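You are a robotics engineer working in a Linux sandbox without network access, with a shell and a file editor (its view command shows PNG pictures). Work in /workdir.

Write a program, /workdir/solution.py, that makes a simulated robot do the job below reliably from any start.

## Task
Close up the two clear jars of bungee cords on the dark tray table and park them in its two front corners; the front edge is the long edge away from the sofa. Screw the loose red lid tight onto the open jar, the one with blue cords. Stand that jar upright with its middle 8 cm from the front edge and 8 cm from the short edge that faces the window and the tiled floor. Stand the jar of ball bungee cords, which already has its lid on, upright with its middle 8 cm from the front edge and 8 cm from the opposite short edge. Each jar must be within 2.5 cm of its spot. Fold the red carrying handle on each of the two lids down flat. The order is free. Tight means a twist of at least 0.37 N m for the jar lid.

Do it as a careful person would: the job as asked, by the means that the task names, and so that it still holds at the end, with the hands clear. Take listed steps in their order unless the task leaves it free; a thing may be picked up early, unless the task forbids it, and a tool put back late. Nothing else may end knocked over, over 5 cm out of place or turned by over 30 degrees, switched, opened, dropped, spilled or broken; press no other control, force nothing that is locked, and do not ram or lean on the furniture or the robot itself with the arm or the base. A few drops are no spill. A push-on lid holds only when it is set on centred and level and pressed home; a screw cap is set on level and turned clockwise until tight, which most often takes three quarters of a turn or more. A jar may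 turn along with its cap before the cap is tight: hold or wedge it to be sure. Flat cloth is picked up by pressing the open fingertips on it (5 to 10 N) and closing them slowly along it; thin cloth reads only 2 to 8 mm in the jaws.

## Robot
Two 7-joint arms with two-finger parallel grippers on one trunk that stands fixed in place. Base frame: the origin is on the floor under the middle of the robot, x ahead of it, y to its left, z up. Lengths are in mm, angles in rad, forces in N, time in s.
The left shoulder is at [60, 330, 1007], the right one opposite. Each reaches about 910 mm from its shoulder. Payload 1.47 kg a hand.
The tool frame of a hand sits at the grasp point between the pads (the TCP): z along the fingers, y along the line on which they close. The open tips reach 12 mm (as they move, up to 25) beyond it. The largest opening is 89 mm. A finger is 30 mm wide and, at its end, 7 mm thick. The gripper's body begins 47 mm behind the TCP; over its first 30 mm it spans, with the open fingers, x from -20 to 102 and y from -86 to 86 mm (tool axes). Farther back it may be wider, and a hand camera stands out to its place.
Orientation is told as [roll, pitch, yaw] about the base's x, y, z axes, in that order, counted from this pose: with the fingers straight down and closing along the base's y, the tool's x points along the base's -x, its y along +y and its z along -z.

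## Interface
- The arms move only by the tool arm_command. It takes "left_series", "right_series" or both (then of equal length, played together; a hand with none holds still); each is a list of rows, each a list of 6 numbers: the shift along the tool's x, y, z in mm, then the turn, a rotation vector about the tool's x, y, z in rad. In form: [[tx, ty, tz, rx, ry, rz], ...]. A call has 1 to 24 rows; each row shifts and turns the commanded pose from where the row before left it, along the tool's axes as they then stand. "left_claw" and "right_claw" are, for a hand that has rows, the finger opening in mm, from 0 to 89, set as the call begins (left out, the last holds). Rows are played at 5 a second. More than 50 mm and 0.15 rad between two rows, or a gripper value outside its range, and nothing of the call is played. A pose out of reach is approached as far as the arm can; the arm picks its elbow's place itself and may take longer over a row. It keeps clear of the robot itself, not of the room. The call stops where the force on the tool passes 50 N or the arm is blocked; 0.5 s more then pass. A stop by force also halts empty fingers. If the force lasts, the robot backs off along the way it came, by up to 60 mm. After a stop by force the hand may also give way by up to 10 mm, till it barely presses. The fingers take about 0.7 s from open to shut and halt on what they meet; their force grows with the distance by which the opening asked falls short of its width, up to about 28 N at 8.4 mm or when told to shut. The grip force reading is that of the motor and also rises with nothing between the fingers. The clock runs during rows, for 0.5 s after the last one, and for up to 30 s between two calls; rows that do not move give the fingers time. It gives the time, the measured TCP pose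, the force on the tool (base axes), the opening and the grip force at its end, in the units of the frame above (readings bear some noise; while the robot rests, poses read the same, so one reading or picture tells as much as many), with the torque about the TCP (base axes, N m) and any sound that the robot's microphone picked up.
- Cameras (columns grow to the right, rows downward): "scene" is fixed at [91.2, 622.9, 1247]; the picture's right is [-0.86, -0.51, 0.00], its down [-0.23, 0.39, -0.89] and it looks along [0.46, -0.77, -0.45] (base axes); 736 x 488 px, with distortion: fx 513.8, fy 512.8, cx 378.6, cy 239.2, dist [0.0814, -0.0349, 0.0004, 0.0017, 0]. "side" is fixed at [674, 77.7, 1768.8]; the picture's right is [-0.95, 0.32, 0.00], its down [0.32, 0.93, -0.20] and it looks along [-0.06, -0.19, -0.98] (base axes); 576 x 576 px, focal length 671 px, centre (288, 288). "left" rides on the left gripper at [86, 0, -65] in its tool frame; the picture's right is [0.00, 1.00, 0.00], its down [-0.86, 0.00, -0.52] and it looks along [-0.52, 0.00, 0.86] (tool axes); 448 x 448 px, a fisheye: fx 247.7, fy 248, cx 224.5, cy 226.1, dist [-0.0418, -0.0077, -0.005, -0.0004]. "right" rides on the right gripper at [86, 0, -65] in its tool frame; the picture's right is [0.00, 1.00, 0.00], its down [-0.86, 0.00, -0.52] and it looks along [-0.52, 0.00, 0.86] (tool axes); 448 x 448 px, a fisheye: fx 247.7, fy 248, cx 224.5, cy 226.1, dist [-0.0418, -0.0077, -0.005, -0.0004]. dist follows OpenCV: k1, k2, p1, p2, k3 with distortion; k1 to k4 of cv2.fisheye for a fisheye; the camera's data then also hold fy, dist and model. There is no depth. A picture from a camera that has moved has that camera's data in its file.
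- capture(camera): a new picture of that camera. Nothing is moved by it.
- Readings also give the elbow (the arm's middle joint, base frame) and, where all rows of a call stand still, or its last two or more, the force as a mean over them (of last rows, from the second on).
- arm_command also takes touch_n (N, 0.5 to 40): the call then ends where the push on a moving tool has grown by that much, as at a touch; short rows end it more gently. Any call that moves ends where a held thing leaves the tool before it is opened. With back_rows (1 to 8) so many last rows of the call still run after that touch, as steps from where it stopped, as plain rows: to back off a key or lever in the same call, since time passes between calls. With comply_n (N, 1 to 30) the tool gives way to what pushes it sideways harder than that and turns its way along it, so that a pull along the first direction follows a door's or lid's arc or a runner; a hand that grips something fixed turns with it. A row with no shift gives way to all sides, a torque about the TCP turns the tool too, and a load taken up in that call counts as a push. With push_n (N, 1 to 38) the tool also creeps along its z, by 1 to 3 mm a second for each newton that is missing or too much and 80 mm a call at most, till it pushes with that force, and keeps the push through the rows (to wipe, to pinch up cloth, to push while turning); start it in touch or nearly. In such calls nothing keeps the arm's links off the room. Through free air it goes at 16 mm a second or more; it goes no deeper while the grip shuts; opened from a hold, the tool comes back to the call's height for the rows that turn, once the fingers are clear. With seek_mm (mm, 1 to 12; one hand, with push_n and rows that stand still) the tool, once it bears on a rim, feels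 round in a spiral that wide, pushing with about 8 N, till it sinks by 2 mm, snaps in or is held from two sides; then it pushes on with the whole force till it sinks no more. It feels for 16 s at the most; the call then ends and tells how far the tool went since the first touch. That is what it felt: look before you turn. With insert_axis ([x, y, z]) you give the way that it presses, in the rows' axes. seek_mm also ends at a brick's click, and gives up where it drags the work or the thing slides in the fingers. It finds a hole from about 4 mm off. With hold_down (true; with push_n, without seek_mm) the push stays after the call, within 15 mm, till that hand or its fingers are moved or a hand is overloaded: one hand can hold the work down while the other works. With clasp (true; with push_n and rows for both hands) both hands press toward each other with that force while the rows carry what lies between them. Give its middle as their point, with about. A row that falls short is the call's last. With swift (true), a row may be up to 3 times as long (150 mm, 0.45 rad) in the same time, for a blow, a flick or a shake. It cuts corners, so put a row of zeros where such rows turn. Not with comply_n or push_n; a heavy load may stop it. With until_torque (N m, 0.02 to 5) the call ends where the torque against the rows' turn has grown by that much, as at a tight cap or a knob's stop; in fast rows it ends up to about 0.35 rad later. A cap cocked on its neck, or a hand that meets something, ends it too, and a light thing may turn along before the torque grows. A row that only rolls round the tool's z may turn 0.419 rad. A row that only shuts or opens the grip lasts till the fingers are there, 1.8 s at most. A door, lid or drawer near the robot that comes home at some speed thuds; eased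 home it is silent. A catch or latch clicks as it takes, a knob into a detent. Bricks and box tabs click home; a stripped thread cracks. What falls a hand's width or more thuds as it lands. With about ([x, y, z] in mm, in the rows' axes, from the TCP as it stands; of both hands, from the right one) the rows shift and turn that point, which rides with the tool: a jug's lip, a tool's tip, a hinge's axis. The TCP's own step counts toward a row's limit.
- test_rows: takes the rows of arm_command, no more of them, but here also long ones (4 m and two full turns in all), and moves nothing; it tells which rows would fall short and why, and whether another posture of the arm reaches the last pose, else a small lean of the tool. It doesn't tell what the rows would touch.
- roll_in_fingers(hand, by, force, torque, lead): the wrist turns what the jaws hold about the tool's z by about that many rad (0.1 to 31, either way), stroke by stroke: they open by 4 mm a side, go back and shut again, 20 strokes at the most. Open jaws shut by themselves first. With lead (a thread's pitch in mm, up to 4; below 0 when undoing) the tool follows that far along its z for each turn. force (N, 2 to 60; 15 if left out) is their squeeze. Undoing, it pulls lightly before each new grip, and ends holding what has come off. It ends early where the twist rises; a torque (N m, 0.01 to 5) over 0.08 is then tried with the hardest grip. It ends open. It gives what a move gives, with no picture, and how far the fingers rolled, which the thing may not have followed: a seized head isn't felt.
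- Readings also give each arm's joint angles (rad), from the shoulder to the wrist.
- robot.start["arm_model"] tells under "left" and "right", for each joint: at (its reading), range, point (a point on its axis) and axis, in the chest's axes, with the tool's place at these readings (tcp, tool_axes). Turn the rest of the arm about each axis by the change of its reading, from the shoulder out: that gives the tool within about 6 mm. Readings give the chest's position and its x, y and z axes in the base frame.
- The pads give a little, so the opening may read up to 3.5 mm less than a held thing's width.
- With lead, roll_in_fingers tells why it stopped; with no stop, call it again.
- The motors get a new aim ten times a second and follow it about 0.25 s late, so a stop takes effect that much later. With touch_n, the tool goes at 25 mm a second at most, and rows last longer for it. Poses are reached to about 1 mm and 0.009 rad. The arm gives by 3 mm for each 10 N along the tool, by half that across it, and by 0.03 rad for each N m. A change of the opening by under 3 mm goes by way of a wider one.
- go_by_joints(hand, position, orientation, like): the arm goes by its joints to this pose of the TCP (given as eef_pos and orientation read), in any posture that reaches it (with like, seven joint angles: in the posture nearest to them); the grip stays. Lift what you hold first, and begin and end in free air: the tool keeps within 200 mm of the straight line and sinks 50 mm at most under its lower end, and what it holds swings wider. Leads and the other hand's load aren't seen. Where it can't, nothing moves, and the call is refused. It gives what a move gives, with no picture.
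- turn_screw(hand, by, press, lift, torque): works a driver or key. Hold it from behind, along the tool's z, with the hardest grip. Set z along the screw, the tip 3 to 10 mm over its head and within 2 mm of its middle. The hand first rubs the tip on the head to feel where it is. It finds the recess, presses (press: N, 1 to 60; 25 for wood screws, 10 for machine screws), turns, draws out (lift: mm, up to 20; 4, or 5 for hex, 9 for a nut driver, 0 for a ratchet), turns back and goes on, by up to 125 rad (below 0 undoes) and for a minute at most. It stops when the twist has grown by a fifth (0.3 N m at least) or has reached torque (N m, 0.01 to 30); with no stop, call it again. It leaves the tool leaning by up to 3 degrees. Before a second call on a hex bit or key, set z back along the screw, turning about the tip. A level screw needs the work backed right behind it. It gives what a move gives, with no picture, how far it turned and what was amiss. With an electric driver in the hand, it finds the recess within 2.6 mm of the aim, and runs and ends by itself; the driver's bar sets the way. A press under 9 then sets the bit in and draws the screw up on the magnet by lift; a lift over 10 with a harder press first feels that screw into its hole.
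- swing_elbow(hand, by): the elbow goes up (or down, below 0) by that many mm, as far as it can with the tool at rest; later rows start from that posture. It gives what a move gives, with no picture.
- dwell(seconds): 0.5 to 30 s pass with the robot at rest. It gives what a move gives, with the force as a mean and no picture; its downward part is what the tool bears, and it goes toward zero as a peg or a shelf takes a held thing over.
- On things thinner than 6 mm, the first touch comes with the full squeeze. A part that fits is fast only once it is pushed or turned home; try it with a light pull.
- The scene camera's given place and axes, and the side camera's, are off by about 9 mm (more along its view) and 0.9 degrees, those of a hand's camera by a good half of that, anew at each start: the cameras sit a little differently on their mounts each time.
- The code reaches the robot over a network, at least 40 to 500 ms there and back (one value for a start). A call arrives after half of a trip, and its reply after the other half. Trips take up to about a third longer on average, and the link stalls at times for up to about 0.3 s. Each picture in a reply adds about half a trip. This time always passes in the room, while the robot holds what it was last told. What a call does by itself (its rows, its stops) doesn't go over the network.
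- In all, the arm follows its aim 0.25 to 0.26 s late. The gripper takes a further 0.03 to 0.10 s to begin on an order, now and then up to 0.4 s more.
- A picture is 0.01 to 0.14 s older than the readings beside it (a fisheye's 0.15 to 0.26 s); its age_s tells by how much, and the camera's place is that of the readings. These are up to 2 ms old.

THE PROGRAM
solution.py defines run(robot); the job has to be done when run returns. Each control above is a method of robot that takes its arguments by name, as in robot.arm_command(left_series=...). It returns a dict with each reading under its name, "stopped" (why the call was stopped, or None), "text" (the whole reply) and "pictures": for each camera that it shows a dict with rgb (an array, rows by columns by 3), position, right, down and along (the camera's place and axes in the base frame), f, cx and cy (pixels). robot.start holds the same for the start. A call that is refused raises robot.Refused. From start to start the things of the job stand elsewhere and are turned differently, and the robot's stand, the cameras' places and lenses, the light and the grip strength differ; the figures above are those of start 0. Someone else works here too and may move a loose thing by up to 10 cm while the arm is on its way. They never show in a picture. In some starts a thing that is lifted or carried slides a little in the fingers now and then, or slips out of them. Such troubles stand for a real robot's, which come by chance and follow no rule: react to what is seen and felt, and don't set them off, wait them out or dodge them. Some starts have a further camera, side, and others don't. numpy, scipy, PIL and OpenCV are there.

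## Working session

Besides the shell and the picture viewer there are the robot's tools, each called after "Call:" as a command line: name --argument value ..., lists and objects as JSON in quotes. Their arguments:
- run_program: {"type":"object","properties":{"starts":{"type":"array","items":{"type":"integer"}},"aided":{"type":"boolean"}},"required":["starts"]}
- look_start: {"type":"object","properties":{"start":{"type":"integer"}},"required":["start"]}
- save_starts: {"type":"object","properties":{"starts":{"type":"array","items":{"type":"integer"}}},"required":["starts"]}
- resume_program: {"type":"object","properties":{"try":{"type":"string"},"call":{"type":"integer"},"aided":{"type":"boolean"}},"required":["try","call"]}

Start 0 reads:
time: 0.0
left_eef_pos: [444.3, 129.3, 1051.2]
left_orientation: [0.0, 0.0, 0.0]
left_wrist_force: [-0.2, 0.1, 0.2]
left_wrist_torque: [0.0, 0.0, 0.05]
left_grip_width: 88.8
left_gripper_force: 0.0
left_joint angles: [0.841, -0.166, -0.332, 1.967, -0.054, 1.332, -2.615]
left_elbow: [74.2, 343.2, 1305.1]
right_eef_pos: [400.6, -231.7, 1071.7]
right_orientation: [0.0, 0.0, 0.0]
right_wrist_force: [-0.2, -0.3, 0.2]
right_wrist_torque: [-0.01, 0.01, 0.03]
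right_grip_width: 88.8
right_gripper_force: 0.1
right_joint angles: [1.344, -0.66, -0.761, 2.126, -0.438, 1.531, -2.424]
right_elbow: [61.5, -486.1, 1260.9]
chest position: [0.1, 0.1, 1007.0]
chest axes: [[1.0, -0.0002, 0.0], [0.0002, 1.0, 0.0], [0.0, 0.0, 1.0]]
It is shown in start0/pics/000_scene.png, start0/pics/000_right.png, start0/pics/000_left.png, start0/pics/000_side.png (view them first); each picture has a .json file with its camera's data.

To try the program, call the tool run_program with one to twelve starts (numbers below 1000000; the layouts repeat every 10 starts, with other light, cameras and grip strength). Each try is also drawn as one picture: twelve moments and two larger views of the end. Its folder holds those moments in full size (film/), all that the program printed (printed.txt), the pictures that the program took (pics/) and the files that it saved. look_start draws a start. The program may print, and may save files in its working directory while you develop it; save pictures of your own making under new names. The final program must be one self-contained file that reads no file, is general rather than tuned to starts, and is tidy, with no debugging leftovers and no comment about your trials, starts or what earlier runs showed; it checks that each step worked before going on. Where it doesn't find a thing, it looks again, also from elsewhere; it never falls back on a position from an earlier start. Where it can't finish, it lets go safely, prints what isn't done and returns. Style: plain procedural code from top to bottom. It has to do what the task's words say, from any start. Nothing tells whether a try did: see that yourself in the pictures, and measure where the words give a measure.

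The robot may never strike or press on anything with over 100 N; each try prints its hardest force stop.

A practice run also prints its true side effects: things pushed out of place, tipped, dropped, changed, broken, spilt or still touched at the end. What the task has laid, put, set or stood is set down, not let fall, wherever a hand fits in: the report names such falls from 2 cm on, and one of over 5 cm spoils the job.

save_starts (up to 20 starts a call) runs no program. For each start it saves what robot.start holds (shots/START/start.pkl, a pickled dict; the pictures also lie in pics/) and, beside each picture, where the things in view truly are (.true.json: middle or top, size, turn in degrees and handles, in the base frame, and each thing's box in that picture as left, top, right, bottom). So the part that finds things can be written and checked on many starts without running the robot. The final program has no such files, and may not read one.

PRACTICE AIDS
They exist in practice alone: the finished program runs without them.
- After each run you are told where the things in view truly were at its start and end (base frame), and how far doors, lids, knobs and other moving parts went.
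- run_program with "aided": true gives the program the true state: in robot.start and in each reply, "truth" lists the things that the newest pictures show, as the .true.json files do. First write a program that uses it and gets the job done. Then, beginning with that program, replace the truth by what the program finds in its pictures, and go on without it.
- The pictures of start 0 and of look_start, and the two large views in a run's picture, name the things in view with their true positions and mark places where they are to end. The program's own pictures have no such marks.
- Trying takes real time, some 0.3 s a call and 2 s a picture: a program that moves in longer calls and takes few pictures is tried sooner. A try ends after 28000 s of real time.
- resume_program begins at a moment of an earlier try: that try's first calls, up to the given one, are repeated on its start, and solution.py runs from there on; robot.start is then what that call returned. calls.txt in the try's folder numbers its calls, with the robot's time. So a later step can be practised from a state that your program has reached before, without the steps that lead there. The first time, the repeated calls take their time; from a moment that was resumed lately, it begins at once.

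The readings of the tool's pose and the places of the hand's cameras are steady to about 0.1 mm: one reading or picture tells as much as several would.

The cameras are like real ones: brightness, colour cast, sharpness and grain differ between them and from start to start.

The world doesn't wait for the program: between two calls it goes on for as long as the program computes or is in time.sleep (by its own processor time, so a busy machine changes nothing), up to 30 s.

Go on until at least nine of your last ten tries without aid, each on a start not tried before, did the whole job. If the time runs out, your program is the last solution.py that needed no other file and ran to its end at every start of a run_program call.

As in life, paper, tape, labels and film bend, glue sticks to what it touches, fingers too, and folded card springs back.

```bash
cd /workdir; ls -laR . | head -50; cat start0/pics/*.json; nproc; free -g; python3 -c "import cv2,scipy,numpy;print(cv2.__version__,scipy.__version__,numpy.__version__)"; pip list 2>/dev/null
```

```text
.:
total 16
drwxr-xr-x  4 agent agent 4096 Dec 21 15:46 .
drwxr-xr-x 22 root  root  4096 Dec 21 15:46 ..
drwxr-xr-x  2 agent agent 4096 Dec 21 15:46 pics
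drwxr-xr-x  3 agent agent 4096 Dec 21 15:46 start0

./pics:
total 8
drwxr-xr-x 2 agent agent 4096 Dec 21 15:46 .
drwxr-xr-x 4 agent agent 4096 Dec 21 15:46 ..

./start0:
total 12
drwxr-xr-x 3 agent agent 4096 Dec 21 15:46 .
drwxr-xr-x 4 agent agent 4096 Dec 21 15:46 ..
drwxr-xr-x 2 agent agent 4096 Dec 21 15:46 pics

./start0/pics:
total 1496
drwxr-xr-x 2 agent agent   4096 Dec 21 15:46 .
drwxr-xr-x 3 agent agent   4096 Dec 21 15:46 ..
-rw-r--r-- 1 agent agent    273 Jan  1  1970 000_left.json
-rw-r--r-- 1 agent agent 273921 Jan  1  1970 000_left.png
-rw-r--r-- 1 agent agent    274 Jan  1  1970 000_right.json
-rw-r--r-- 1 agent agent 255044 Jan  1  1970 000_right.png
-rw-r--r-- 1 agent agent    274 Jan  1  1970 000_scene.json
-rw-r--r-- 1 agent agent 503122 Jan  1  1970 000_scene.png
-rw-r--r-- 1 agent agent    195 Jan  1  1970 000_side.json
-rw-r--r-- 1 agent agent 468018 Jan  1  1970 000_side.png
{"position": [357.4, 129.5, 1115.5], "right": [0.0009, 1.0, -0.0002], "down": [0.8557, -0.0007, 0.5176], "along": [0.5176, -0.0006, -0.8557], "f": 247.7, "cx": 224.5, "cy": 226.1, "fy": 248.0, "dist": [-0.0418, -0.0077, -0.005, -0.0004], "model": "fisheye", "age_s": 0.208}{"position": [314.4, -231.9, 1136.2], "right": [0.0007, 1.0, -0.0003], "down": [0.8555, -0.0004, 0.5178], "along": [0.5178, -0.0006, -0.8555], "f": 247.7, "cx": 224.5, "cy": 226.1, "fy": 248.0, "dist": [-0.0418, -0.0077, -0.005, -0.0004], "model": "fisheye", "age_s": 0.193}{"position": [91.2, 622.9, 1247.0], "right": [-0.8599, -0.5104, 0.0], "down": [-0.2291, 0.3859, -0.8936], "along": [0.4561, -0.7685, -0.4488], "f": 513.8, "cx": 378.6, "cy": 239.2, "fy": 512.8, "dist": [0.0814, -0.0349, 0.0004, 0.0017, 0], "model": "radial", "age_s": 0.031}{"position": [674.0, 77.7, 1768.8], "right": [-0.9462, 0.3235, 0.0],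 "down": [0.3171, 0.9274, -0.1985], "along": [-0.0642, -0.1878, -0.9801], "f": 671.1, "cx": 288.0, "cy": 288.0, "age_s": 0.042}2
               total        used        free      shared  buff/cache   available
Mem:               3           0           3           0           0           3
Swap:              0           0           0
4.12.0 1.16.1 2.3.5
```

View /workdir/start0/pics/000_scene.png

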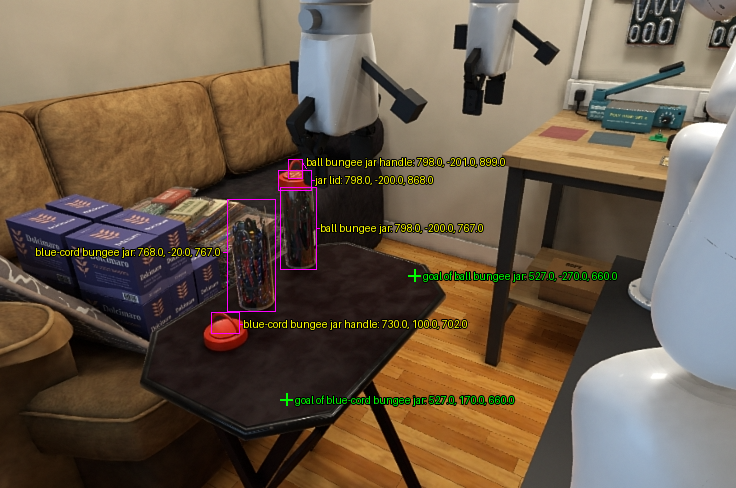

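View /workdir/start0/pics/000_right.png

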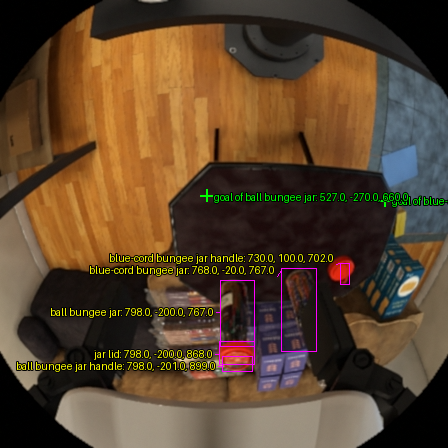

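View /workdir/start0/pics/000_left.png

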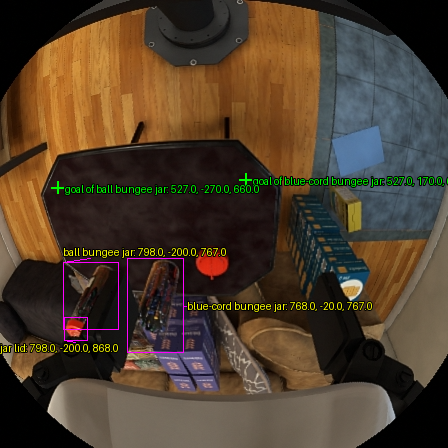

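View /workdir/start0/pics/000_side.png

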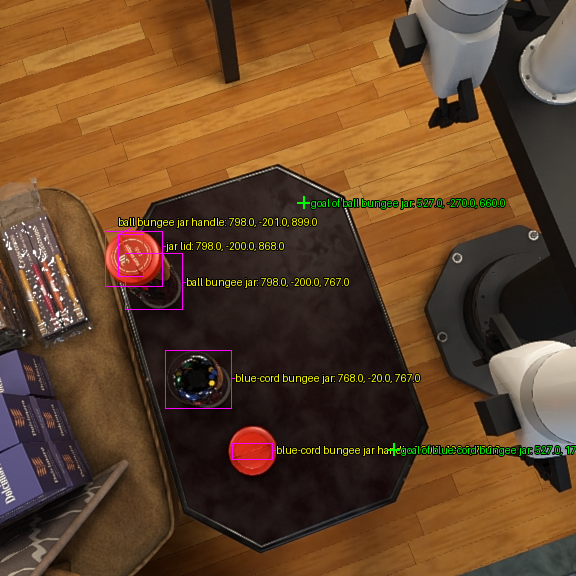

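Call:
save_starts --starts '[0,1,2,3,4,5,6,7,8,9,10,11,12,13,14,15,16,17,18,19]'

```text
shots/0: start.pkl, pics/000_scene.true.json, pics/000_right.true.json, pics/000_left.true.json, pics/000_side.true.json
shots/1: start.pkl, pics/000_scene.true.json, pics/000_right.true.json, pics/000_left.true.json, pics/000_side.true.json
shots/2: start.pkl, pics/000_scene.true.json, pics/000_right.true.json, pics/000_left.true.json, pics/000_side.true.json
shots/3: start.pkl, pics/000_scene.true.json, pics/000_right.true.json, pics/000_left.true.json, pics/000_side.true.json
shots/4: start.pkl, pics/000_scene.true.json, pics/000_right.true.json, pics/000_left.true.json, pics/000_side.true.json
shots/5: start.pkl, pics/000_scene.true.json, pics/000_right.true.json, pics/000_left.true.json, pics/000_side.true.json
shots/6: start.pkl, pics/000_scene.true.json, pics/000_right.true.json, pics/000_left.true.json, pics/000_side.true.json
shots/7: start.pkl, pics/000_scene.true.json, pics/000_right.true.json, pics/000_left.true.json, pics/000_side.true.json
shots/8: start.pkl, pics/000_scene.true.json, pics/000_right.true.json, pics/000_left.true.json, pics/000_side.true.json
shots/9: start.pkl, pics/000_scene.true.json, pics/000_right.true.json, pics/000_left.true.json, pics/000_side.true.json
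shots/10: start.pkl, pics/000_scene.true.json, pics/000_right.true.json, pics/000_left.true.json, pics/000_side.true.json
shots/11: start.pkl, pics/000_scene.true.json, pics/000_right.true.json, pics/000_left.true.json, pics/000_side.true.json
shots/12: start.pkl, pics/000_scene.true.json, pics/000_right.true.json, pics/000_left.true.json, pics/000_side.true.json
shots/13: start.pkl, pics/000_scene.true.json, pics/000_right.true.json, pics/000_left.true.json, pics/000_side.true.json
shots/14: start.pkl, pics/000_scene.true.json, pics/000_right.true.json, pics/000_left.true.json, pics/000_side.true.json
shots/15: start.pkl, pics/000_scene.true.json, pics/000_right.true.json, pics/000_left.true.json, pics/000_side.true.json
shots/16: start.pkl, pics/000_scene.true.json, pics/000_right.true.json, pics/000_left.true.json, pics/000_side.true.json
shots/17: start.pkl, pics/000_scene.true.json, pics/000_right.true.json, pics/000_left.true.json, pics/000_side.true.json
shots/18: start.pkl, pics/000_scene.true.json, pics/000_right.true.json, pics/000_left.true.json, pics/000_side.true.json
shots/19: start.pkl, pics/000_scene.true.json, pics/000_right.true.json, pics/000_left.true.json, pics/000_side.true.json
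```

```bash
cd /workdir; ls -R shots/0; for f in shots/0/pics/*.true.json; do echo $f; cat $f; echo; done; python3 -c "
import pickle,pprint
s=pickle.load(open('shots/0/start.pkl','rb'))
for k,v in s.items():
    if k=='pictures':
        for c,p in v.items(): print(c,{a:(b if a!='rgb' else b.shape) for a,b in p.items()})
    else: print(k, repr(v))
"
```

```text
shots/0:
pics
start.pkl

shots/0/pics:
000_left.json
000_left.png
000_left.true.json
000_right.json
000_right.png
000_right.true.json
000_scene.json
000_scene.png
000_scene.true.json
000_side.json
000_side.png
000_side.true.json
shots/0/pics/000_left.true.json
{"time_s": 0.0, "things": [{"name": "blue-cord bungee jar", "centre": [768.0, -20.0, 767.0], "size": [71.0, 71.0, 215.0], "yaw": -90.0, "tilt": 0, "foot_top_z": [660.0, 875.0], "box": [127, 258, 183, 352]}, {"name": "tray table", "top": [657.0, -50.0, 660.0], "size": [540.0, 360.0], "yaw": -90.0}, {"name": "blue-cord bungee jar handle", "centre": [730.0, 100.0, 702.0], "handles": [[731.0, 100.0, 712.0]], "moves": "turns", "axis": [-1.0, -0.03, 0.0], "pivot": [731.0, 100.0, 681.0], "now": 90.0, "shut_open": [0.0, 100.0]}, {"name": "ball bungee jar", "centre": [798.0, -200.0, 767.0], "size": [71.0, 71.0, 215.0], "yaw": -90.0, "tilt": 0, "foot_top_z": [660.0, 875.0], "box": [63, 262, 118, 329]}, {"name": "ball bungee jar handle", "centre": [798.0, -201.0, 899.0], "handles": [[798.0, -200.0, 909.0]], "moves": "turns", "axis": [0.21, -0.98, 0.0], "pivot": [798.0, -200.0, 878.0], "now": 90.0, "shut_open": [0.0, 100.0]}, {"name": "jar lid", "centre": [798.0, -200.0, 868.0], "size": [76.0, 76.0, 22.0], "yaw": -90.0, "tilt": 0, "foot_top_z": [857.0, 879.0], "box": [64, 317, 87, 340]}]}
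shots/0/pics/000_right.true.json
{"time_s": 0.0, "things": [{"name": "blue-cord bungee jar", "centre": [768.0, -20.0, 767.0], "size": [71.0, 71.0, 215.0], "yaw": -90.0, "tilt": 0, "foot_top_z": [660.0, 875.0], "box": [281, 268, 316, 351]}, {"name": "tray table", "top": [657.0, -50.0, 660.0], "size": [540.0, 360.0], "yaw": -90.0}, {"name": "blue-cord bungee jar handle", "centre": [730.0, 100.0, 702.0], "handles": [[731.0, 100.0, 712.0]], "moves": "turns", "axis": [-1.0, -0.03, 0.0], "pivot": [731.0, 100.0, 681.0], "now": 90.0, "shut_open": [0.0, 100.0], "box": [340, 263, 349, 284]}, {"name": "ball bungee jar", "centre": [798.0, -200.0, 767.0], "size": [71.0, 71.0, 215.0], "yaw": -90.0, "tilt": 0, "foot_top_z": [660.0, 875.0], "box": [220, 280, 254, 346]}, {"name": "ball bungee jar handle", "centre": [798.0, -201.0, 899.0], "handles": [[798.0, -200.0, 909.0]], "moves": "turns", "axis": [0.21, -0.98, 0.0], "pivot": [798.0, -200.0, 878.0], "now": 90.0, "shut_open": [0.0, 100.0], "box": [222, 356, 252, 371]}, {"name": "jar lid", "centre": [798.0, -200.0, 868.0], "size": [76.0, 76.0, 22.0], "yaw": -90.0, "tilt": 0, "foot_top_z": [857.0, 879.0], "box": [219, 341, 254, 364]}]}
shots/0/pics/000_scene.true.json
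{"time_s": 0.0, "things": [{"name": "blue-cord bungee jar", "centre": [768.0, -20.0, 767.0], "size": [71.0, 71.0, 215.0], "yaw": -90.0, "tilt": 0, "foot_top_z": [660.0, 875.0], "box": [227, 199, 275, 311]}, {"name": "tray table", "top": [657.0, -50.0, 660.0], "size": [540.0, 360.0], "yaw": -90.0}, {"name": "blue-cord bungee jar handle", "centre": [730.0, 100.0, 702.0], "handles": [[731.0, 100.0, 712.0]], "moves": "turns", "axis": [-1.0, -0.03, 0.0], "pivot": [731.0, 100.0, 681.0], "now": 90.0, "shut_open": [0.0, 100.0], "box": [211, 312, 239, 333]}, {"name": "ball bungee jar", "centre": [798.0, -200.0, 767.0], "size": [71.0, 71.0, 215.0], "yaw": -90.0, "tilt": 0, "foot_top_z": [660.0, 875.0], "box": [280, 187, 316, 269]}, {"name": "ball bungee jar handle", "centre": [798.0, -201.0, 899.0], "handles": [[798.0, -200.0, 909.0]], "moves": "turns", "axis": [0.21, -0.98, 0.0], "pivot": [798.0, -200.0, 878.0], "now": 90.0, "shut_open": [0.0, 100.0], "box": [288, 159, 302, 178]}, {"name": "jar lid", "centre": [798.0, -200.0, 868.0], "size": [76.0, 76.0, 22.0], "yaw": -90.0, "tilt": 0, "foot_top_z": [857.0, 879.0], "box": [278, 170, 311, 190]}]}
shots/0/pics/000_side.true.json
{"time_s": 0.0, "things": [{"name": "blue-cord bungee jar", "centre": [768.0, -20.0, 767.0], "size": [71.0, 71.0, 215.0], "yaw": -90.0, "tilt": 0, "foot_top_z": [660.0, 875.0], "box": [165, 350, 231, 408]}, {"name": "tray table", "top": [657.0, -50.0, 660.0], "size": [540.0, 360.0], "yaw": -90.0}, {"name": "blue-cord bungee jar handle", "centre": [730.0, 100.0, 702.0], "handles": [[731.0, 100.0, 712.0]], "moves": "turns", "axis": [-1.0, -0.03, 0.0], "pivot": [731.0, 100.0, 681.0], "now": 90.0, "shut_open": [0.0, 100.0], "box": [232, 443, 272, 459]}, {"name": "ball bungee jar", "centre": [798.0, -200.0, 767.0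], "size": [71.0, 71.0, 215.0], "yaw": -90.0, "tilt": 0, "foot_top_z": [660.0, 875.0], "box": [125, 253, 182, 309]}, {"name": "ball bungee jar handle", "centre": [798.0, -201.0, 899.0], "handles": [[798.0, -200.0, 909.0]], "moves": "turns", "axis": [0.21, -0.98, 0.0], "pivot": [798.0, -200.0, 878.0], "now": 90.0, "shut_open": [0.0, 100.0], "box": [118, 234, 143, 276]}, {"name": "jar lid", "centre": [798.0, -200.0, 868.0], "size": [76.0, 76.0, 22.0], "yaw": -90.0, "tilt": 0, "foot_top_z": [857.0, 879.0], "box": [105, 231, 162, 286]}]}
stopped None
text 'time: 0.0\nleft_eef_pos: [444.3, 129.3, 1051.2]\nleft_orientation: [0.0, 0.0, 0.0]\nleft_wrist_force: [-0.2, 0.1, 0.2]\nleft_wrist_torque: [0.0, 0.0, 0.05]\nleft_grip_width: 88.8\nleft_gripper_force: 0.0\nleft_joint angles: [0.841, -0.166, -0.332, 1.967, -0.054, 1.332, -2.615]\nleft_elbow: [74.2, 343.2, 1305.1]\nright_eef_pos: [400.6, -231.7, 1071.7]\nright_orientation: [0.0, 0.0, 0.0]\nright_wrist_force: [-0.2, -0.3, 0.2]\nright_wrist_torque: [-0.01, 0.01, 0.03]\nright_grip_width: 88.8\nright_gripper_force: 0.1\nright_joint angles: [1.344, -0.66, -0.761, 2.126, -0.438, 1.531, -2.424]\nright_elbow: [61.5, -486.1, 1260.9]\nchest position: [0.1, 0.1, 1007.0]\nchest axes: [[1.0, -0.0002, 0.0], [0.0002, 1.0, 0.0], [0.0, 0.0, 1.0]]'
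time 0.0
left_eef_pos [444.3, 129.3, 1051.2]
left_orientation [0.0, 0.0, 0.0]
left_wrist_force [-0.2, 0.1, 0.2]
left_wrist_torque [0.0, 0.0, 0.05]
left_grip_width 88.8
left_gripper_force 0.0
left_joint angles [0.841, -0.166, -0.332, 1.967, -0.054, 1.332, -2.615]
left_elbow [74.2, 343.2, 1305.1]
right_eef_pos [400.6, -231.7, 1071.7]
right_orientation [0.0, 0.0, 0.0]
right_wrist_force [-0.2, -0.3, 0.2]
right_wrist_torque [-0.01, 0.01, 0.03]
right_grip_width 88.8
right_gripper_force 0.1
right_joint angles [1.344, -0.66, -0.761, 2.126, -0.438, 1.531, -2.424]
right_elbow [61.5, -486.1, 1260.9]
chest position [0.1, 0.1, 1007.0]
chest axes [[1.0, -0.0002, 0.0], [0.0002, 1.0, 0.0], [0.0, 0.0, 1.0]]
scene {'position': array([  91.2,  622.9, 1247. ]), 'right': array([-0.8599, -0.5104,  0.    ]), 'down': array([-0.2291,  0.3859, -0.8936]), 'along': array([ 0.4561, -0.7685, -0.4488]), 'f': 513.8, 'cx': 378.6, 'cy': 239.2, 'fy': 512.8, 'dist': array([ 0.0814, -0.0349,  0.0004,  0.0017,  0.    ]), 'model': 'radial', 'age_s': 0.031, 'rgb': (488, 736, 3)}
right {'position': array([ 314.4, -231.9, 1136.2]), 'right': array([ 7.e-04,  1.e+00, -3.e-04]), 'down': array([ 8.555e-01, -4.000e-04,  5.178e-01]), 'along': array([ 5.178e-01, -6.000e-04, -8.555e-01]), 'f': 247.7, 'cx': 224.5, 'cy': 226.1, 'fy': 248.0, 'dist': array([-0.0418, -0.0077, -0.005 , -0.0004]), 'model': 'fisheye', 'age_s': 0.193, 'rgb': (448, 448, 3)}
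left {'position': array([ 357.4,  129.5, 1115.5]), 'right': array([ 9.e-04,  1.e+00, -2.e-04]), 'down': array([ 8.557e-01, -7.000e-04,  5.176e-01]), 'along': array([ 5.176e-01, -6.000e-04, -8.557e-01]), 'f': 247.7, 'cx': 224.5, 'cy': 226.1, 'fy': 248.0, 'dist': array([-0.0418, -0.0077, -0.005 , -0.0004]), 'model': 'fisheye', 'age_s': 0.208, 'rgb': (448, 448, 3)}
side {'position': array([ 674. ,   77.7, 1768.8]), 'right': array([-0.9462,  0.3235,  0.    ]), 'down': array([ 0.3171,  0.9274, -0.1985]), 'along': array([-0.0642, -0.1878, -0.9801]), 'f': 671.1, 'cx': 288.0, 'cy': 288.0, 'age_s': 0.042, 'rgb': (576, 576, 3)}
arm_model {'left': {'at': [0.8416, -0.16493, -0.33091, 1.96734, -0.05498, 1.33081, -2.61398], 'range': [[-3.05433, 3.05433], [-2.02458, 2.05949], [-3.05433, 3.05433], [-0.05236, 3.15905], [-3.05433, 3.05433], [-1.65806, 3.10669], [-3.05433, 3.05433]], 'point': [[60.0, 330.0, 0.0], [60.0, 330.0, 0.0], [27.9, 365.9, 289.0], [73.3, 340.7, 297.2], [378.7, 167.6, 290.9], [378.7, 167.6, 290.9], [444.4, 129.3, 193.9]], 'axis': [[0.0, 0.0, -1.0], [0.7457, 0.6663, 0.0], [0.1094, -0.1225, -0.9864], [0.4916, 0.8692, -0.0534], [-0.8391, 0.4892, 0.2377], [0.5037, 0.8639, 0.0], [0.0001, 0.0, 1.0]], 'slides': [False, False, False, False, False, False, False], 'tcp': [444.4, 129.3, 44.1], 'tool_axes': [[-1.0, 0.0002, 0.0001], [0.0002, 1.0, 0.0], [-0.0001, 0.0, -1.0]]}, 'right': {'at': [1.3446, -0.65991, -0.76131, 2.12581, -0.4372, 1.53153, -2.42391], 'range': [[-3.05433, 3.05433], [-2.02458, 2.05949], [-3.05433, 3.05433], [-0.05236, 3.15905], [-3.05433, 3.05433], [-1.65806, 3.10669], [-3.05433, 3.05433]], 'point': [[60.0, -330.0, 0.0], [60.0, -330.0, 0.0], [19.7, -505.0, 231.5], [61.8, -483.9, 254.8], [343.2, -281.7, 311.5], [343.2, -281.7, 311.5], [400.5, -231.8, 214.5]],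 'axis': [[0.0, 0.0, 1.0], [-0.9745, 0.2242, 0.0], [-0.1375, -0.5974, 0.7901], [-0.5833, 0.6935, 0.4229], [0.7528, 0.6571, -0.0392], [-0.6576, 0.7534, -0.0002], [0.0003, -0.0001, -1.0]], 'slides': [False, False, False, False, False, False, False], 'tcp': [400.5, -231.8, 64.7], 'tool_axes': [[-1.0, 0.0001, -0.0003], [0.0001, 1.0, -0.0001], [0.0003, -0.0001, -1.0]]}}
```

```bash
cd /workdir; cat > /tmp/a.py <<'E'
import pickle,json,glob,numpy as np
from PIL import Image
for i in range(20):
    s=pickle.load(open(f'shots/{i}/start.pkl','rb'))
    T={}
    for f in glob.glob(f'shots/{i}/pics/*.true.json'):
        for t in json.load(open(f))['things']: T[t['name']]=t
    print(i,list(s['pictures']),s['left_eef_pos'],s['right_eef_pos'],s['chest position'],s['chest axes'][0], s['left_orientation'], s['right_orientation'])
    print('   scene',s['pictures']['scene']['position'],s['pictures']['scene']['along'],s['pictures']['scene']['f'], 'L f',s['pictures']['left']['f'],s['pictures']['left']['rgb'].shape)
    for n,t in sorted(T.items()):
        print('    ',n,{k:v for k,v in t.items() if k not in('name','box','moves','shut_open','tilt','handles')})
E
python3 /tmp/a.py
```

```text
0 ['scene', 'right', 'left', 'side'] [444.3, 129.3, 1051.2] [400.6, -231.7, 1071.7] [0.1, 0.1, 1007.0] [1.0, -0.0002, 0.0] [0.0, 0.0, 0.0] [0.0, 0.0, 0.0]
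   scene [  91.2  622.9 1247. ] [ 0.4561 -0.7685 -0.4488] 513.8 L f 247.7 (448, 448, 3)
     ball bungee jar {'centre': [798.0, -200.0, 767.0], 'size': [71.0, 71.0, 215.0], 'yaw': -90.0, 'foot_top_z': [660.0, 875.0]}
     ball bungee jar handle {'centre': [798.0, -201.0, 899.0], 'axis': [0.21, -0.98, 0.0], 'pivot': [798.0, -200.0, 878.0], 'now': 90.0}
     blue-cord bungee jar {'centre': [768.0, -20.0, 767.0], 'size': [71.0, 71.0, 215.0], 'yaw': -90.0, 'foot_top_z': [660.0, 875.0]}
     blue-cord bungee jar handle {'centre': [730.0, 100.0, 702.0], 'axis': [-1.0, -0.03, 0.0], 'pivot': [731.0, 100.0, 681.0], 'now': 90.0}
     jar lid {'centre': [798.0, -200.0, 868.0], 'size': [76.0, 76.0, 22.0], 'yaw': -90.0, 'foot_top_z': [857.0, 879.0]}
     tray table {'top': [657.0, -50.0, 660.0], 'size': [540.0, 360.0], 'yaw': -90.0}
1 ['scene', 'right', 'left', 'side'] [346.4, 182.5, 1127.2] [364.0, -144.5, 1098.2] [-0.2, -0.2, 1007.0] [1.0, -0.0002, 0.0] [0.0, 0.0, 0.0] [0.0, 0.0, 0.0]
   scene [1150.  1069.1 1349.6] [-0.4296 -0.8151 -0.3887] 656.4 L f 247.7 (448, 448, 3)
     ball bungee jar {'centre': [685.0, -100.0, 767.0], 'size': [71.0, 71.0, 215.0], 'yaw': -90.0, 'foot_top_z': [660.0, 875.0]}
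     ball bungee jar handle {'centre': [685.0, -101.0, 899.0], 'axis': [0.21, -0.98, 0.0], 'pivot': [685.0, -100.0, 878.0], 'now': 90.0}
     blue-cord bungee jar {'centre': [655.0, 80.0, 767.0], 'size': [71.0, 71.0, 215.0], 'yaw': -90.0, 'foot_top_z': [660.0, 875.0]}
     blue-cord bungee jar handle {'centre': [617.0, 200.0, 702.0], 'axis': [-1.0, -0.03, 0.0], 'pivot': [618.0, 200.0, 681.0], 'now': 90.0}
     jar lid {'centre': [685.0, -100.0, 868.0], 'size': [76.0, 76.0, 22.0], 'yaw': -90.0, 'foot_top_z': [857.0, 879.0]}
     tray table {'top': [707.0, 50.0, 660.0], 'size': [540.0, 360.0], 'yaw': -90.0}
2 ['scene', 'right', 'left', 'side'] [366.0, 283.2, 1096.1] [385.3, -70.7, 1124.9] [-0.2, -0.1, 1007.1] [1.0, -0.0002, 0.0] [0.0, 0.0, 0.0] [0.0, 0.0, 0.0]
   scene [1407.9  120.4 1153.5] [-0.9289 -0.1352 -0.3449] 575.5 L f 247.7 (448, 448, 3)
     ball bungee jar {'centre': [687.0, -4.0, 767.0], 'size': [71.0, 71.0, 215.0], 'yaw': -90.0, 'foot_top_z': [660.0, 875.0]}
     ball bungee jar handle {'centre': [687.0, -5.0, 899.0], 'axis': [0.21, -0.98, 0.0], 'pivot': [687.0, -4.0, 878.0], 'now': 90.0}
     blue-cord bungee jar {'centre': [657.0, 176.0, 767.0], 'size': [71.0, 71.0, 215.0], 'yaw': -90.0, 'foot_top_z': [660.0, 875.0]}
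     blue-cord bungee jar handle {'centre': [619.0, 296.0, 702.0], 'axis': [-1.0, -0.03, 0.0], 'pivot': [620.0, 296.0, 681.0], 'now': 90.0}
     jar lid {'centre': [687.0, -4.0, 868.0], 'size': [76.0, 76.0, 22.0], 'yaw': -90.0, 'foot_top_z': [857.0, 879.0]}
     tray table {'top': [657.0, 50.0, 660.0], 'size': [540.0, 360.0], 'yaw': -90.0}
3 ['scene', 'right', 'left', 'side'] [412.4, 210.1, 1055.3] [370.3, -127.8, 1122.5] [0.0, -0.0, 1007.1] [1.0, -0.0002, 0.0] [0.0, -0.002, 0.0] [0.0, 0.0, 0.0]
   scene [1039.8  684.1 1155.8] [-0.4998 -0.801  -0.3295] 617.5 L f 247.7 (448, 448, 3)
     ball bungee jar {'centre': [737.0, -144.0, 767.0], 'size': [71.0, 71.0, 215.0], 'yaw': -90.0, 'foot_top_z': [660.0, 875.0]}
     ball bungee jar handle {'centre': [737.0, -145.0, 899.0], 'axis': [0.21, -0.98, 0.0], 'pivot': [737.0, -144.0, 878.0], 'now': 90.0}
     blue-cord bungee jar {'centre': [707.0, 36.0, 767.0], 'size': [71.0, 71.0, 215.0], 'yaw': -90.0, 'foot_top_z': [660.0, 875.0]}
     blue-cord bungee jar handle {'centre': [669.0, 156.0, 702.0], 'axis': [-1.0, -0.03, 0.0], 'pivot': [670.0, 156.0, 681.0], 'now': 90.0}
     jar lid {'centre': [737.0, -144.0, 868.0], 'size': [76.0, 76.0, 22.0], 'yaw': -90.0, 'foot_top_z': [857.0, 879.0]}
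     tray table {'top': [707.0, -50.0, 660.0], 'size': [540.0, 360.0], 'yaw': -90.0}
4 ['scene', 'right', 'left', 'side'] [376.8, 106.9, 1066.7] [356.7, -162.3, 1120.3] [-0.0, 0.0, 1006.9] [1.0, 0.0, 0.0] [0.0, 0.0, 0.0] [0.0, 0.0, 0.0]
   scene [ 602.3 -880.  1027. ] [-0.0541  0.9788 -0.1977] 523.2 L f 247.7 (448, 448, 3)
     ball bungee jar {'centre': [687.0, -224.0, 767.0], 'size': [71.0, 71.0, 215.0], 'yaw': -90.0, 'foot_top_z': [660.0, 875.0]}
     ball bungee jar handle {'centre': [687.0, -225.0, 899.0], 'axis': [0.21, -0.98, 0.0], 'pivot': [687.0, -224.0, 878.0], 'now': 90.0}
     blue-cord bungee jar {'centre': [657.0, -44.0, 767.0], 'size': [71.0, 71.0, 215.0], 'yaw': -90.0, 'foot_top_z': [660.0, 875.0]}
     blue-cord bungee jar handle {'centre': [619.0, 76.0, 702.0], 'axis': [-1.0, -0.03, 0.0], 'pivot': [620.0, 76.0, 681.0], 'now': 90.0}
     jar lid {'centre': [687.0, -224.0, 868.0], 'size': [76.0, 76.0, 22.0], 'yaw': -90.0, 'foot_top_z': [857.0, 879.0]}
     strapped blue-cord bungee bundle {'centre': [657.0, -44.0, 754.0], 'size': [63.0, 63.0, 180.0], 'yaw': -2.0, 'foot_top_z': [664.0, 844.0]}
     tray table {'top': [657.0, 0.0, 660.0], 'size': [540.0, 360.0], 'yaw': -90.0}
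5 ['scene', 'right', 'left', 'side'] [431.4, 167.3, 1068.7] [403.4, -226.8, 1089.0] [0.0, -0.0, 1007.1] [1.0, -0.0002, 0.0] [0.0, 0.0, 0.0] [0.0, 0.0, 0.0]
   scene [ 753.2 -898.7 1124.7] [-0.1921  0.9186 -0.3454] 514.0 L f 247.7 (448, 448, 3)
     ball bungee jar {'centre': [826.0, -200.0, 767.0], 'size': [71.0, 71.0, 215.0], 'yaw': -90.0, 'foot_top_z': [660.0, 875.0]}
     ball bungee jar handle {'centre': [826.0, -201.0, 899.0], 'axis': [0.21, -0.98, 0.0], 'pivot': [826.0, -200.0, 878.0], 'now': 90.0}
     blue-cord bungee jar {'centre': [796.0, -20.0, 767.0], 'size': [71.0, 71.0, 215.0], 'yaw': -90.0, 'foot_top_z': [660.0, 875.0]}
     blue-cord bungee jar handle {'centre': [758.0, 100.0, 702.0], 'axis': [-1.0, -0.03, 0.0], 'pivot': [759.0, 100.0, 681.0], 'now': 90.0}
     tray table {'top': [707.0, -50.0, 660.0], 'size': [540.0, 360.0], 'yaw': -90.0}
6 ['scene', 'right', 'left', 'side'] [466.0, 208.7, 1050.6] [360.9, -151.8, 1084.8] [0.1, -0.2, 1007.1] [1.0, -0.0002, 0.0] [0.0, 0.0, 0.0] [0.0, 0.0, 0.0]
   scene [ 653.4 -819.3 1059. ] [-0.0601  0.9669 -0.2479] 529.4 L f 247.7 (448, 448, 3)
     ball bungee jar {'centre': [871.0, -100.0, 767.0], 'size': [71.0, 71.0, 215.0], 'yaw': -90.0, 'foot_top_z': [660.0, 875.0]}
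     ball bungee jar handle {'centre': [871.0, -101.0, 899.0], 'axis': [0.21, -0.98, 0.0], 'pivot': [871.0, -100.0, 878.0], 'now': 90.0}
     blue-cord bungee jar {'centre': [841.0, 80.0, 767.0], 'size': [71.0, 71.0, 215.0], 'yaw': -90.0, 'foot_top_z': [660.0, 875.0]}
     blue-cord bungee jar handle {'centre': [803.0, 200.0, 702.0], 'axis': [-1.0, -0.03, 0.0], 'pivot': [804.0, 200.0, 681.0], 'now': 90.0}
     tray table {'top': [707.0, 50.0, 660.0], 'size': [540.0, 360.0], 'yaw': -90.0}
7 ['scene', 'right', 'left', 'side'] [372.2, 121.4, 1105.7] [365.2, -140.8, 1101.4] [-0.0, -0.1, 1006.9] [1.0, -0.0002, 0.0] [0.0, 0.0, 0.0] [0.0, 0.0, 0.0]
   scene [ 995.5  755.3 1072.2] [-0.4487 -0.8613 -0.2384] 605.5 L f 247.7 (448, 448, 3)
     ball bungee jar {'centre': [754.0, -150.0, 767.0], 'size': [71.0, 71.0, 215.0], 'yaw': -90.0, 'foot_top_z': [660.0, 875.0]}
     ball bungee jar handle {'centre': [754.0, -151.0, 899.0], 'axis': [0.21, -0.98, 0.0], 'pivot': [754.0, -150.0, 878.0], 'now': 90.0}
     blue-cord bungee jar {'centre': [724.0, 30.0, 767.0], 'size': [71.0, 71.0, 215.0], 'yaw': -90.0, 'foot_top_z': [660.0, 875.0]}
     blue-cord bungee jar handle {'centre': [686.0, 150.0, 702.0], 'axis': [-1.0, -0.03, 0.0], 'pivot': [687.0, 150.0, 681.0], 'now': 90.0}
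     tray table {'top': [657.0, 0.0, 660.0], 'size': [540.0, 360.0], 'yaw': -90.0}
8 ['scene', 'right', 'left', 'side'] [370.8, 125.4, 1094.8] [426.9, -178.9, 1053.9] [-0.2, 0.1, 1007.1] [1.0, -0.0002, 0.0] [0.0, 0.0, 0.0] [0.0, -0.002, -0.002]
   scene [1236.5  461.2 1162.1] [-0.7205 -0.6146 -0.3213] 656.4 L f 247.7 (448, 448, 3)
     ball bungee jar {'centre': [749.0, -200.0, 767.0], 'size': [71.0, 71.0, 215.0], 'yaw': -90.0, 'foot_top_z': [660.0, 875.0]}
     ball bungee jar handle {'centre': [749.0, -201.0, 899.0], 'axis': [0.21, -0.98, 0.0], 'pivot': [749.0, -200.0, 878.0], 'now': 90.0}
     blue-cord bungee jar {'centre': [719.0, -20.0, 767.0], 'size': [71.0, 71.0, 215.0], 'yaw': -90.0, 'foot_top_z': [660.0, 875.0]}
     blue-cord bungee jar handle {'centre': [681.0, 100.0, 702.0], 'axis': [-1.0, -0.03, 0.0], 'pivot': [682.0, 100.0, 681.0], 'now': 90.0}
     jar lid {'centre': [749.0, -200.0, 868.0], 'size': [76.0, 76.0, 22.0], 'yaw': -90.0, 'foot_top_z': [857.0, 879.0]}
     strapped ball bungee bundle {'centre': [749.0, -200.0, 754.0], 'size': [63.0, 63.0, 180.0], 'yaw': -58.0, 'foot_top_z': [664.0, 844.0]}
     strapped blue-cord bungee bundle {'centre': [719.0, -20.0, 754.0], 'size': [63.0, 63.0, 180.0], 'yaw': -2.0, 'foot_top_z': [664.0, 844.0]}
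     tray table {'top': [657.0, -50.0, 660.0], 'size': [540.0, 360.0], 'yaw': -90.0}
9 ['scene', 'right', 'left', 'side'] [381.4, 89.0, 1133.0] [335.8, -201.6, 1117.1] [0.1, 0.2, 1007.0] [1.0, -0.0002, 0.0] [0.0, 0.0, 0.0] [0.0, 0.0, 0.0]
   scene [ -16.3 -668.2 1184.7] [ 0.6836  0.6546 -0.3228] 656.4 L f 247.7 (448, 448, 3)
     ball bungee jar {'centre': [687.0, -249.0, 767.0], 'size': [71.0, 71.0, 215.0], 'yaw': -90.0, 'foot_top_z': [660.0, 875.0]}
     ball bungee jar handle {'centre': [687.0, -250.0, 899.0], 'axis': [0.21, -0.98, 0.0], 'pivot': [687.0, -249.0, 878.0], 'now': 90.0}
     blue-cord bungee jar {'centre': [657.0, -69.0, 767.0], 'size': [71.0, 71.0, 215.0], 'yaw': -90.0, 'foot_top_z': [660.0, 875.0]}
     blue-cord bungee jar handle {'centre': [619.0, 51.0, 702.0], 'axis': [-1.0, -0.03, 0.0], 'pivot': [620.0, 51.0, 681.0], 'now': 90.0}
     jar lid {'centre': [687.0, -249.0, 868.0], 'size': [76.0, 76.0, 22.0], 'yaw': -90.0, 'foot_top_z': [857.0, 879.0]}
     tray table {'top': [657.0, -50.0, 660.0], 'size': [540.0, 360.0], 'yaw': -90.0}
10 ['scene', 'right', 'left', 'side'] [367.3, 135.7, 1111.8] [429.1, -173.3, 1070.0] [0.1, -0.1, 1006.9] [1.0, -0.0002, 0.0] [0.0, 0.0, 0.0] [0.0, 0.0, 0.0]
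   scene [1147.4 1013.8 1140.5] [-0.4553 -0.8618 -0.2237] 656.4 L f 247.7 (448, 448, 3)
     ball bungee jar {'centre': [798.0, -200.0, 767.0], 'size': [71.0, 71.0, 215.0], 'yaw': -90.0, 'foot_top_z': [660.0, 875.0]}
     ball bungee jar handle {'centre': [798.0, -201.0, 899.0], 'axis': [0.21, -0.98, 0.0], 'pivot': [798.0, -200.0, 878.0], 'now': 90.0}
     blue-cord bungee jar {'centre': [768.0, -20.0, 767.0], 'size': [71.0, 71.0, 215.0], 'yaw': -90.0, 'foot_top_z': [660.0, 875.0]}
     blue-cord bungee jar handle {'centre': [730.0, 100.0, 702.0], 'axis': [-1.0, -0.03, 0.0], 'pivot': [731.0, 100.0, 681.0], 'now': 90.0}
     jar lid {'centre': [798.0, -200.0, 868.0], 'size': [76.0, 76.0, 22.0], 'yaw': -90.0, 'foot_top_z': [857.0, 879.0]}
     tray table {'top': [657.0, -50.0, 660.0], 'size': [540.0, 360.0], 'yaw': -90.0}
11 ['scene', 'right', 'left', 'side'] [436.8, 227.9, 1051.8] [371.1, -125.1, 1124.9] [0.0, 0.1, 1006.9] [1.0, -0.0002, 0.0] [0.0, 0.0, 0.0] [0.0, 0.0, 0.0]
   scene [ 355.   895.1 1022.6] [ 0.1982 -0.9573 -0.2105] 563.2 L f 247.7 (448, 448, 3)
     ball bungee jar {'centre': [685.0, -100.0, 767.0], 'size': [71.0, 71.0, 215.0], 'yaw': -90.0, 'foot_top_z': [660.0, 875.0]}
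     ball bungee jar handle {'centre': [685.0, -101.0, 899.0], 'axis': [0.21, -0.98, 0.0], 'pivot': [685.0, -100.0, 878.0], 'now': 90.0}
     blue-cord bungee jar {'centre': [655.0, 80.0, 767.0], 'size': [71.0, 71.0, 215.0], 'yaw': -90.0, 'foot_top_z': [660.0, 875.0]}
     blue-cord bungee jar handle {'centre': [617.0, 200.0, 702.0], 'axis': [-1.0, -0.03, 0.0], 'pivot': [618.0, 200.0, 681.0], 'now': 90.0}
     jar lid {'centre': [618.0, 200.0, 671.0], 'size': [76.0, 76.0, 22.0], 'yaw': -90.0, 'foot_top_z': [660.0, 682.0]}
     strapped blue-cord bungee bundle {'centre': [655.0, 80.0, 754.0], 'size': [63.0, 63.0, 180.0], 'yaw': -2.0, 'foot_top_z': [664.0, 844.0]}
     tray table {'top': [707.0, 50.0, 660.0], 'size': [540.0, 360.0], 'yaw': -90.0}
12 ['scene', 'right', 'left', 'side'] [327.5, 214.9, 1124.5] [381.8, -87.7, 1061.3] [0.1, -0.0, 1007.2] [1.0, 0.0, 0.0] [0.0, 0.0, 0.0] [0.0, 0.0, 0.0]
   scene [  36.1  697.3 1209.9] [ 0.5104 -0.7523 -0.4166] 532.5 L f 247.7 (448, 448, 3)
     ball bungee jar {'centre': [687.0, -4.0, 767.0], 'size': [71.0, 71.0, 215.0], 'yaw': -90.0, 'foot_top_z': [660.0, 875.0]}
     ball bungee jar handle {'centre': [687.0, -5.0, 899.0], 'axis': [0.21, -0.98, 0.0], 'pivot': [687.0, -4.0, 878.0], 'now': 90.0}
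     blue-cord bungee jar {'centre': [657.0, 176.0, 767.0], 'size': [71.0, 71.0, 215.0], 'yaw': -90.0, 'foot_top_z': [660.0, 875.0]}
     blue-cord bungee jar handle {'centre': [619.0, 296.0, 702.0], 'axis': [-1.0, -0.03, 0.0], 'pivot': [620.0, 296.0, 681.0], 'now': 90.0}
     jar lid {'centre': [687.0, -4.0, 868.0], 'size': [76.0, 76.0, 22.0], 'yaw': -90.0, 'foot_top_z': [857.0, 879.0]}
     strapped ball bungee bundle {'centre': [687.0, -4.0, 754.0], 'size': [63.0, 63.0, 180.0], 'yaw': -58.0, 'foot_top_z': [664.0, 844.0]}
     tray table {'top': [657.0, 50.0, 660.0], 'size': [540.0, 360.0], 'yaw': -90.0}
13 ['scene', 'right', 'left', 'side'] [365.3, 141.0, 1098.5] [406.9, -220.5, 1099.6] [0.0, -0.0, 1007.1] [1.0, -0.0002, 0.0] [0.0, 0.0, 0.0] [0.0, 0.0, 0.0]
   scene [ 770.5  794.2 1129. ] [-0.2287 -0.9196 -0.3194] 575.6 L f 247.7 (448, 448, 3)
     ball bungee jar {'centre': [737.0, -144.0, 767.0], 'size': [71.0, 71.0, 215.0], 'yaw': -90.0, 'foot_top_z': [660.0, 875.0]}
     ball bungee jar handle {'centre': [737.0, -145.0, 899.0], 'axis': [0.21, -0.98, 0.0], 'pivot': [737.0, -144.0, 878.0], 'now': 90.0}
     blue-cord bungee jar {'centre': [707.0, 36.0, 767.0], 'size': [71.0, 71.0, 215.0], 'yaw': -90.0, 'foot_top_z': [660.0, 875.0]}
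     blue-cord bungee jar handle {'centre': [669.0, 156.0, 702.0], 'axis': [-1.0, -0.03, 0.0], 'pivot': [670.0, 156.0, 681.0], 'now': 90.0}
     jar lid {'centre': [737.0, -144.0, 868.0], 'size': [76.0, 76.0, 22.0], 'yaw': -90.0, 'foot_top_z': [857.0, 879.0]}
     tray table {'top': [707.0, -50.0, 660.0], 'size': [540.0, 360.0], 'yaw': -90.0}
14 ['scene', 'right', 'left', 'side'] [364.8, 142.7, 1133.8] [361.6, -150.2, 1143.5] [0.0, -0.2, 1006.9] [1.0, -0.0002, 0.0] [0.0, 0.0, 0.0] [0.0, 0.0, 0.0]
   scene [ 249.5  828.7 1040.4] [ 0.2438 -0.9409 -0.2352] 570.3 L f 247.7 (448, 448, 3)
     ball bungee jar {'centre': [687.0, -224.0, 767.0], 'size': [71.0, 71.0, 215.0], 'yaw': -90.0, 'foot_top_z': [660.0, 875.0]}
     ball bungee jar handle {'centre': [687.0, -225.0, 899.0], 'axis': [0.21, -0.98, 0.0], 'pivot': [687.0, -224.0, 878.0], 'now': 90.0}
     blue-cord bungee jar {'centre': [657.0, -44.0, 767.0], 'size': [71.0, 71.0, 215.0], 'yaw': -90.0, 'foot_top_z': [660.0, 875.0]}
     blue-cord bungee jar handle {'centre': [619.0, 76.0, 702.0], 'axis': [-1.0, -0.03, 0.0], 'pivot': [620.0, 76.0, 681.0], 'now': 90.0}
     jar lid {'centre': [687.0, -224.0, 868.0], 'size': [76.0, 76.0, 22.0], 'yaw': -90.0, 'foot_top_z': [857.0, 879.0]}
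     tray table {'top': [657.0, 0.0, 660.0], 'size': [540.0, 360.0], 'yaw': -90.0}
15 ['scene', 'right', 'left', 'side'] [360.1, 154.0, 1129.0] [430.8, -169.1, 1043.2] [0.0, 0.1, 1006.9] [1.0, 0.0, 0.0] [0.0, 0.0, 0.0] [0.0, 0.0, 0.0]
   scene [   7.7 -679.7 1090. ] [ 0.6799  0.6995 -0.2199] 656.4 L f 247.7 (448, 448, 3)
     ball bungee jar {'centre': [826.0, -200.0, 767.0], 'size': [71.0, 71.0, 215.0], 'yaw': -90.0, 'foot_top_z': [660.0, 875.0]}
     ball bungee jar handle {'centre': [826.0, -201.0, 899.0], 'axis': [0.21, -0.98, 0.0], 'pivot': [826.0, -200.0, 878.0], 'now': 90.0}
     blue-cord bungee jar {'centre': [796.0, -20.0, 767.0], 'size': [71.0, 71.0, 215.0], 'yaw': -90.0, 'foot_top_z': [660.0, 875.0]}
     blue-cord bungee jar handle {'centre': [758.0, 100.0, 702.0], 'axis': [-1.0, -0.03, 0.0], 'pivot': [759.0, 100.0, 681.0], 'now': 90.0}
     jar lid {'centre': [826.0, -200.0, 868.0], 'size': [76.0, 76.0, 22.0], 'yaw': -90.0, 'foot_top_z': [857.0, 879.0]}
     tray table {'top': [707.0, -50.0, 660.0], 'size': [540.0, 360.0], 'yaw': -90.0}
16 ['scene', 'right', 'left', 'side'] [359.5, 155.5, 1115.0] [425.0, -183.0, 1080.0] [0.1, -0.1, 1007.0] [1.0, -0.0002, 0.0] [0.0, 0.0, 0.0] [0.0, 0.0, 0.0]
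   scene [  69.4  729.  1045.6] [ 0.5504 -0.8023 -0.231 ] 543.4 L f 247.7 (448, 448, 3)
     ball bungee jar {'centre': [871.0, -100.0, 767.0], 'size': [71.0, 71.0, 215.0], 'yaw': -90.0, 'foot_top_z': [660.0, 875.0]}
     ball bungee jar handle {'centre': [871.0, -101.0, 899.0], 'axis': [0.21, -0.98, 0.0], 'pivot': [871.0, -100.0, 878.0], 'now': 90.0}
     blue-cord bungee jar {'centre': [841.0, 80.0, 767.0], 'size': [71.0, 71.0, 215.0], 'yaw': -90.0, 'foot_top_z': [660.0, 875.0]}
     blue-cord bungee jar handle {'centre': [803.0, 200.0, 702.0], 'axis': [-1.0, -0.03, 0.0], 'pivot': [804.0, 200.0, 681.0], 'now': 90.0}
     tray table {'top': [707.0, 50.0, 660.0], 'size': [540.0, 360.0], 'yaw': -90.0}
17 ['scene', 'right', 'left', 'side'] [441.4, 139.5, 1052.3] [360.1, -153.6, 1149.1] [0.1, 0.0, 1007.1] [1.0, -0.0002, 0.0] [0.0, 0.0, 0.0] [0.0, 0.0, 0.0]
   scene [  24.5 -677.2 1153.9] [ 0.6695  0.6887 -0.2784] 656.4 L f 247.7 (448, 448, 3)
     ball bungee jar {'centre': [754.0, -150.0, 767.0], 'size': [71.0, 71.0, 215.0], 'yaw': -90.0, 'foot_top_z': [660.0, 875.0]}
     ball bungee jar handle {'centre': [754.0, -151.0, 899.0], 'axis': [0.21, -0.98, 0.0], 'pivot': [754.0, -150.0, 878.0], 'now': 90.0}
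     blue-cord bungee jar {'centre': [724.0, 30.0, 767.0], 'size': [71.0, 71.0, 215.0], 'yaw': -90.0, 'foot_top_z': [660.0, 875.0]}
     blue-cord bungee jar handle {'centre': [686.0, 150.0, 702.0], 'axis': [-1.0, -0.03, 0.0], 'pivot': [687.0, 150.0, 681.0], 'now': 90.0}
     strapped blue-cord bungee bundle {'centre': [724.0, 30.0, 754.0], 'size': [63.0, 63.0, 180.0], 'yaw': -2.0, 'foot_top_z': [664.0, 844.0]}
     tray table {'top': [657.0, 0.0, 660.0], 'size': [540.0, 360.0], 'yaw': -90.0}
18 ['scene', 'right', 'left', 'side'] [375.0, 113.3, 1096.4] [345.3, -184.3, 1101.6] [0.2, -0.1, 1007.2] [1.0, -0.0002, 0.0] [0.0, 0.0, 0.0] [0.0, 0.0, 0.0]
   scene [ 865.3  766.6 1074.6] [-0.3315 -0.9098 -0.2498] 591.3 L f 247.7 (448, 448, 3)
     ball bungee jar {'centre': [749.0, -200.0, 767.0], 'size': [71.0, 71.0, 215.0], 'yaw': -90.0, 'foot_top_z': [660.0, 875.0]}
     ball bungee jar handle {'centre': [749.0, -201.0, 899.0], 'axis': [0.21, -0.98, 0.0], 'pivot': [749.0, -200.0, 878.0], 'now': 90.0}
     blue-cord bungee jar {'centre': [719.0, -20.0, 767.0], 'size': [71.0, 71.0, 215.0], 'yaw': -90.0, 'foot_top_z': [660.0, 875.0]}
     blue-cord bungee jar handle {'centre': [681.0, 100.0, 702.0], 'axis': [-1.0, -0.03, 0.0], 'pivot': [682.0, 100.0, 681.0], 'now': 90.0}
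     tray table {'top': [657.0, -50.0, 660.0], 'size': [540.0, 360.0], 'yaw': -90.0}
19 ['scene', 'right', 'left', 'side'] [373.2, 118.1, 1139.3] [438.6, -243.1, 1104.0] [0.0, -0.0, 1007.1] [1.0, -0.0002, 0.0] [0.0, 0.0, 0.0] [0.0, 0.0, 0.0]
   scene [1310.6  343.8 1177.1] [-0.8095 -0.4943 -0.3168] 656.4 L f 247.7 (448, 448, 3)
     ball bungee jar {'centre': [687.0, -249.0, 767.0], 'size': [71.0, 71.0, 215.0], 'yaw': -90.0, 'foot_top_z': [660.0, 875.0]}
     ball bungee jar handle {'centre': [687.0, -250.0, 899.0], 'axis': [0.21, -0.98, 0.0], 'pivot': [687.0, -249.0, 878.0], 'now': 90.0}
     blue-cord bungee jar {'centre': [657.0, -69.0, 767.0], 'size': [71.0, 71.0, 215.0], 'yaw': -90.0, 'foot_top_z': [660.0, 875.0]}
     blue-cord bungee jar handle {'centre': [619.0, 51.0, 702.0], 'axis': [-1.0, -0.03, 0.0], 'pivot': [620.0, 51.0, 681.0], 'now': 90.0}
     jar lid {'centre': [687.0, -249.0, 868.0], 'size': [76.0, 76.0, 22.0], 'yaw': -90.0, 'foot_top_z': [857.0, 879.0]}
     strapped ball bungee bundle {'centre': [687.0, -249.0, 754.0], 'size': [63.0, 63.0, 180.0], 'yaw': -58.0, 'foot_top_z': [664.0, 844.0]}
     strapped blue-cord bungee bundle {'centre': [657.0, -69.0, 754.0], 'size': [63.0, 63.0, 180.0], 'yaw': -2.0, 'foot_top_z': [664.0, 844.0]}
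     tray table {'top': [657.0, -50.0, 660.0], 'size': [540.0, 360.0], 'yaw': -90.0}
```

```bash
cd /workdir; mkdir -p view; cat > /tmp/a.py <<'E'
import pickle,json,glob,numpy as np
from PIL import Image
for cam,sz,nc in (('scene',(490,325),4),('left',(400,400),5),('right',(400,400),5),('side',(400,400),5)):
    n=12 if cam=='scene' else 10
    im=Image.new('RGB',(sz[0]*nc,sz[1]*((n+nc-1)//nc)))
    for i in range(n):
        im.paste(Image.open(f'shots/{i}/pics/000_{cam}.png').resize(sz),((i%nc)*sz[0],(i//nc)*sz[1]))
    im.save(f'view/m_{cam}.png')
E
python3 /tmp/a.py
```

```text
(no output)
```

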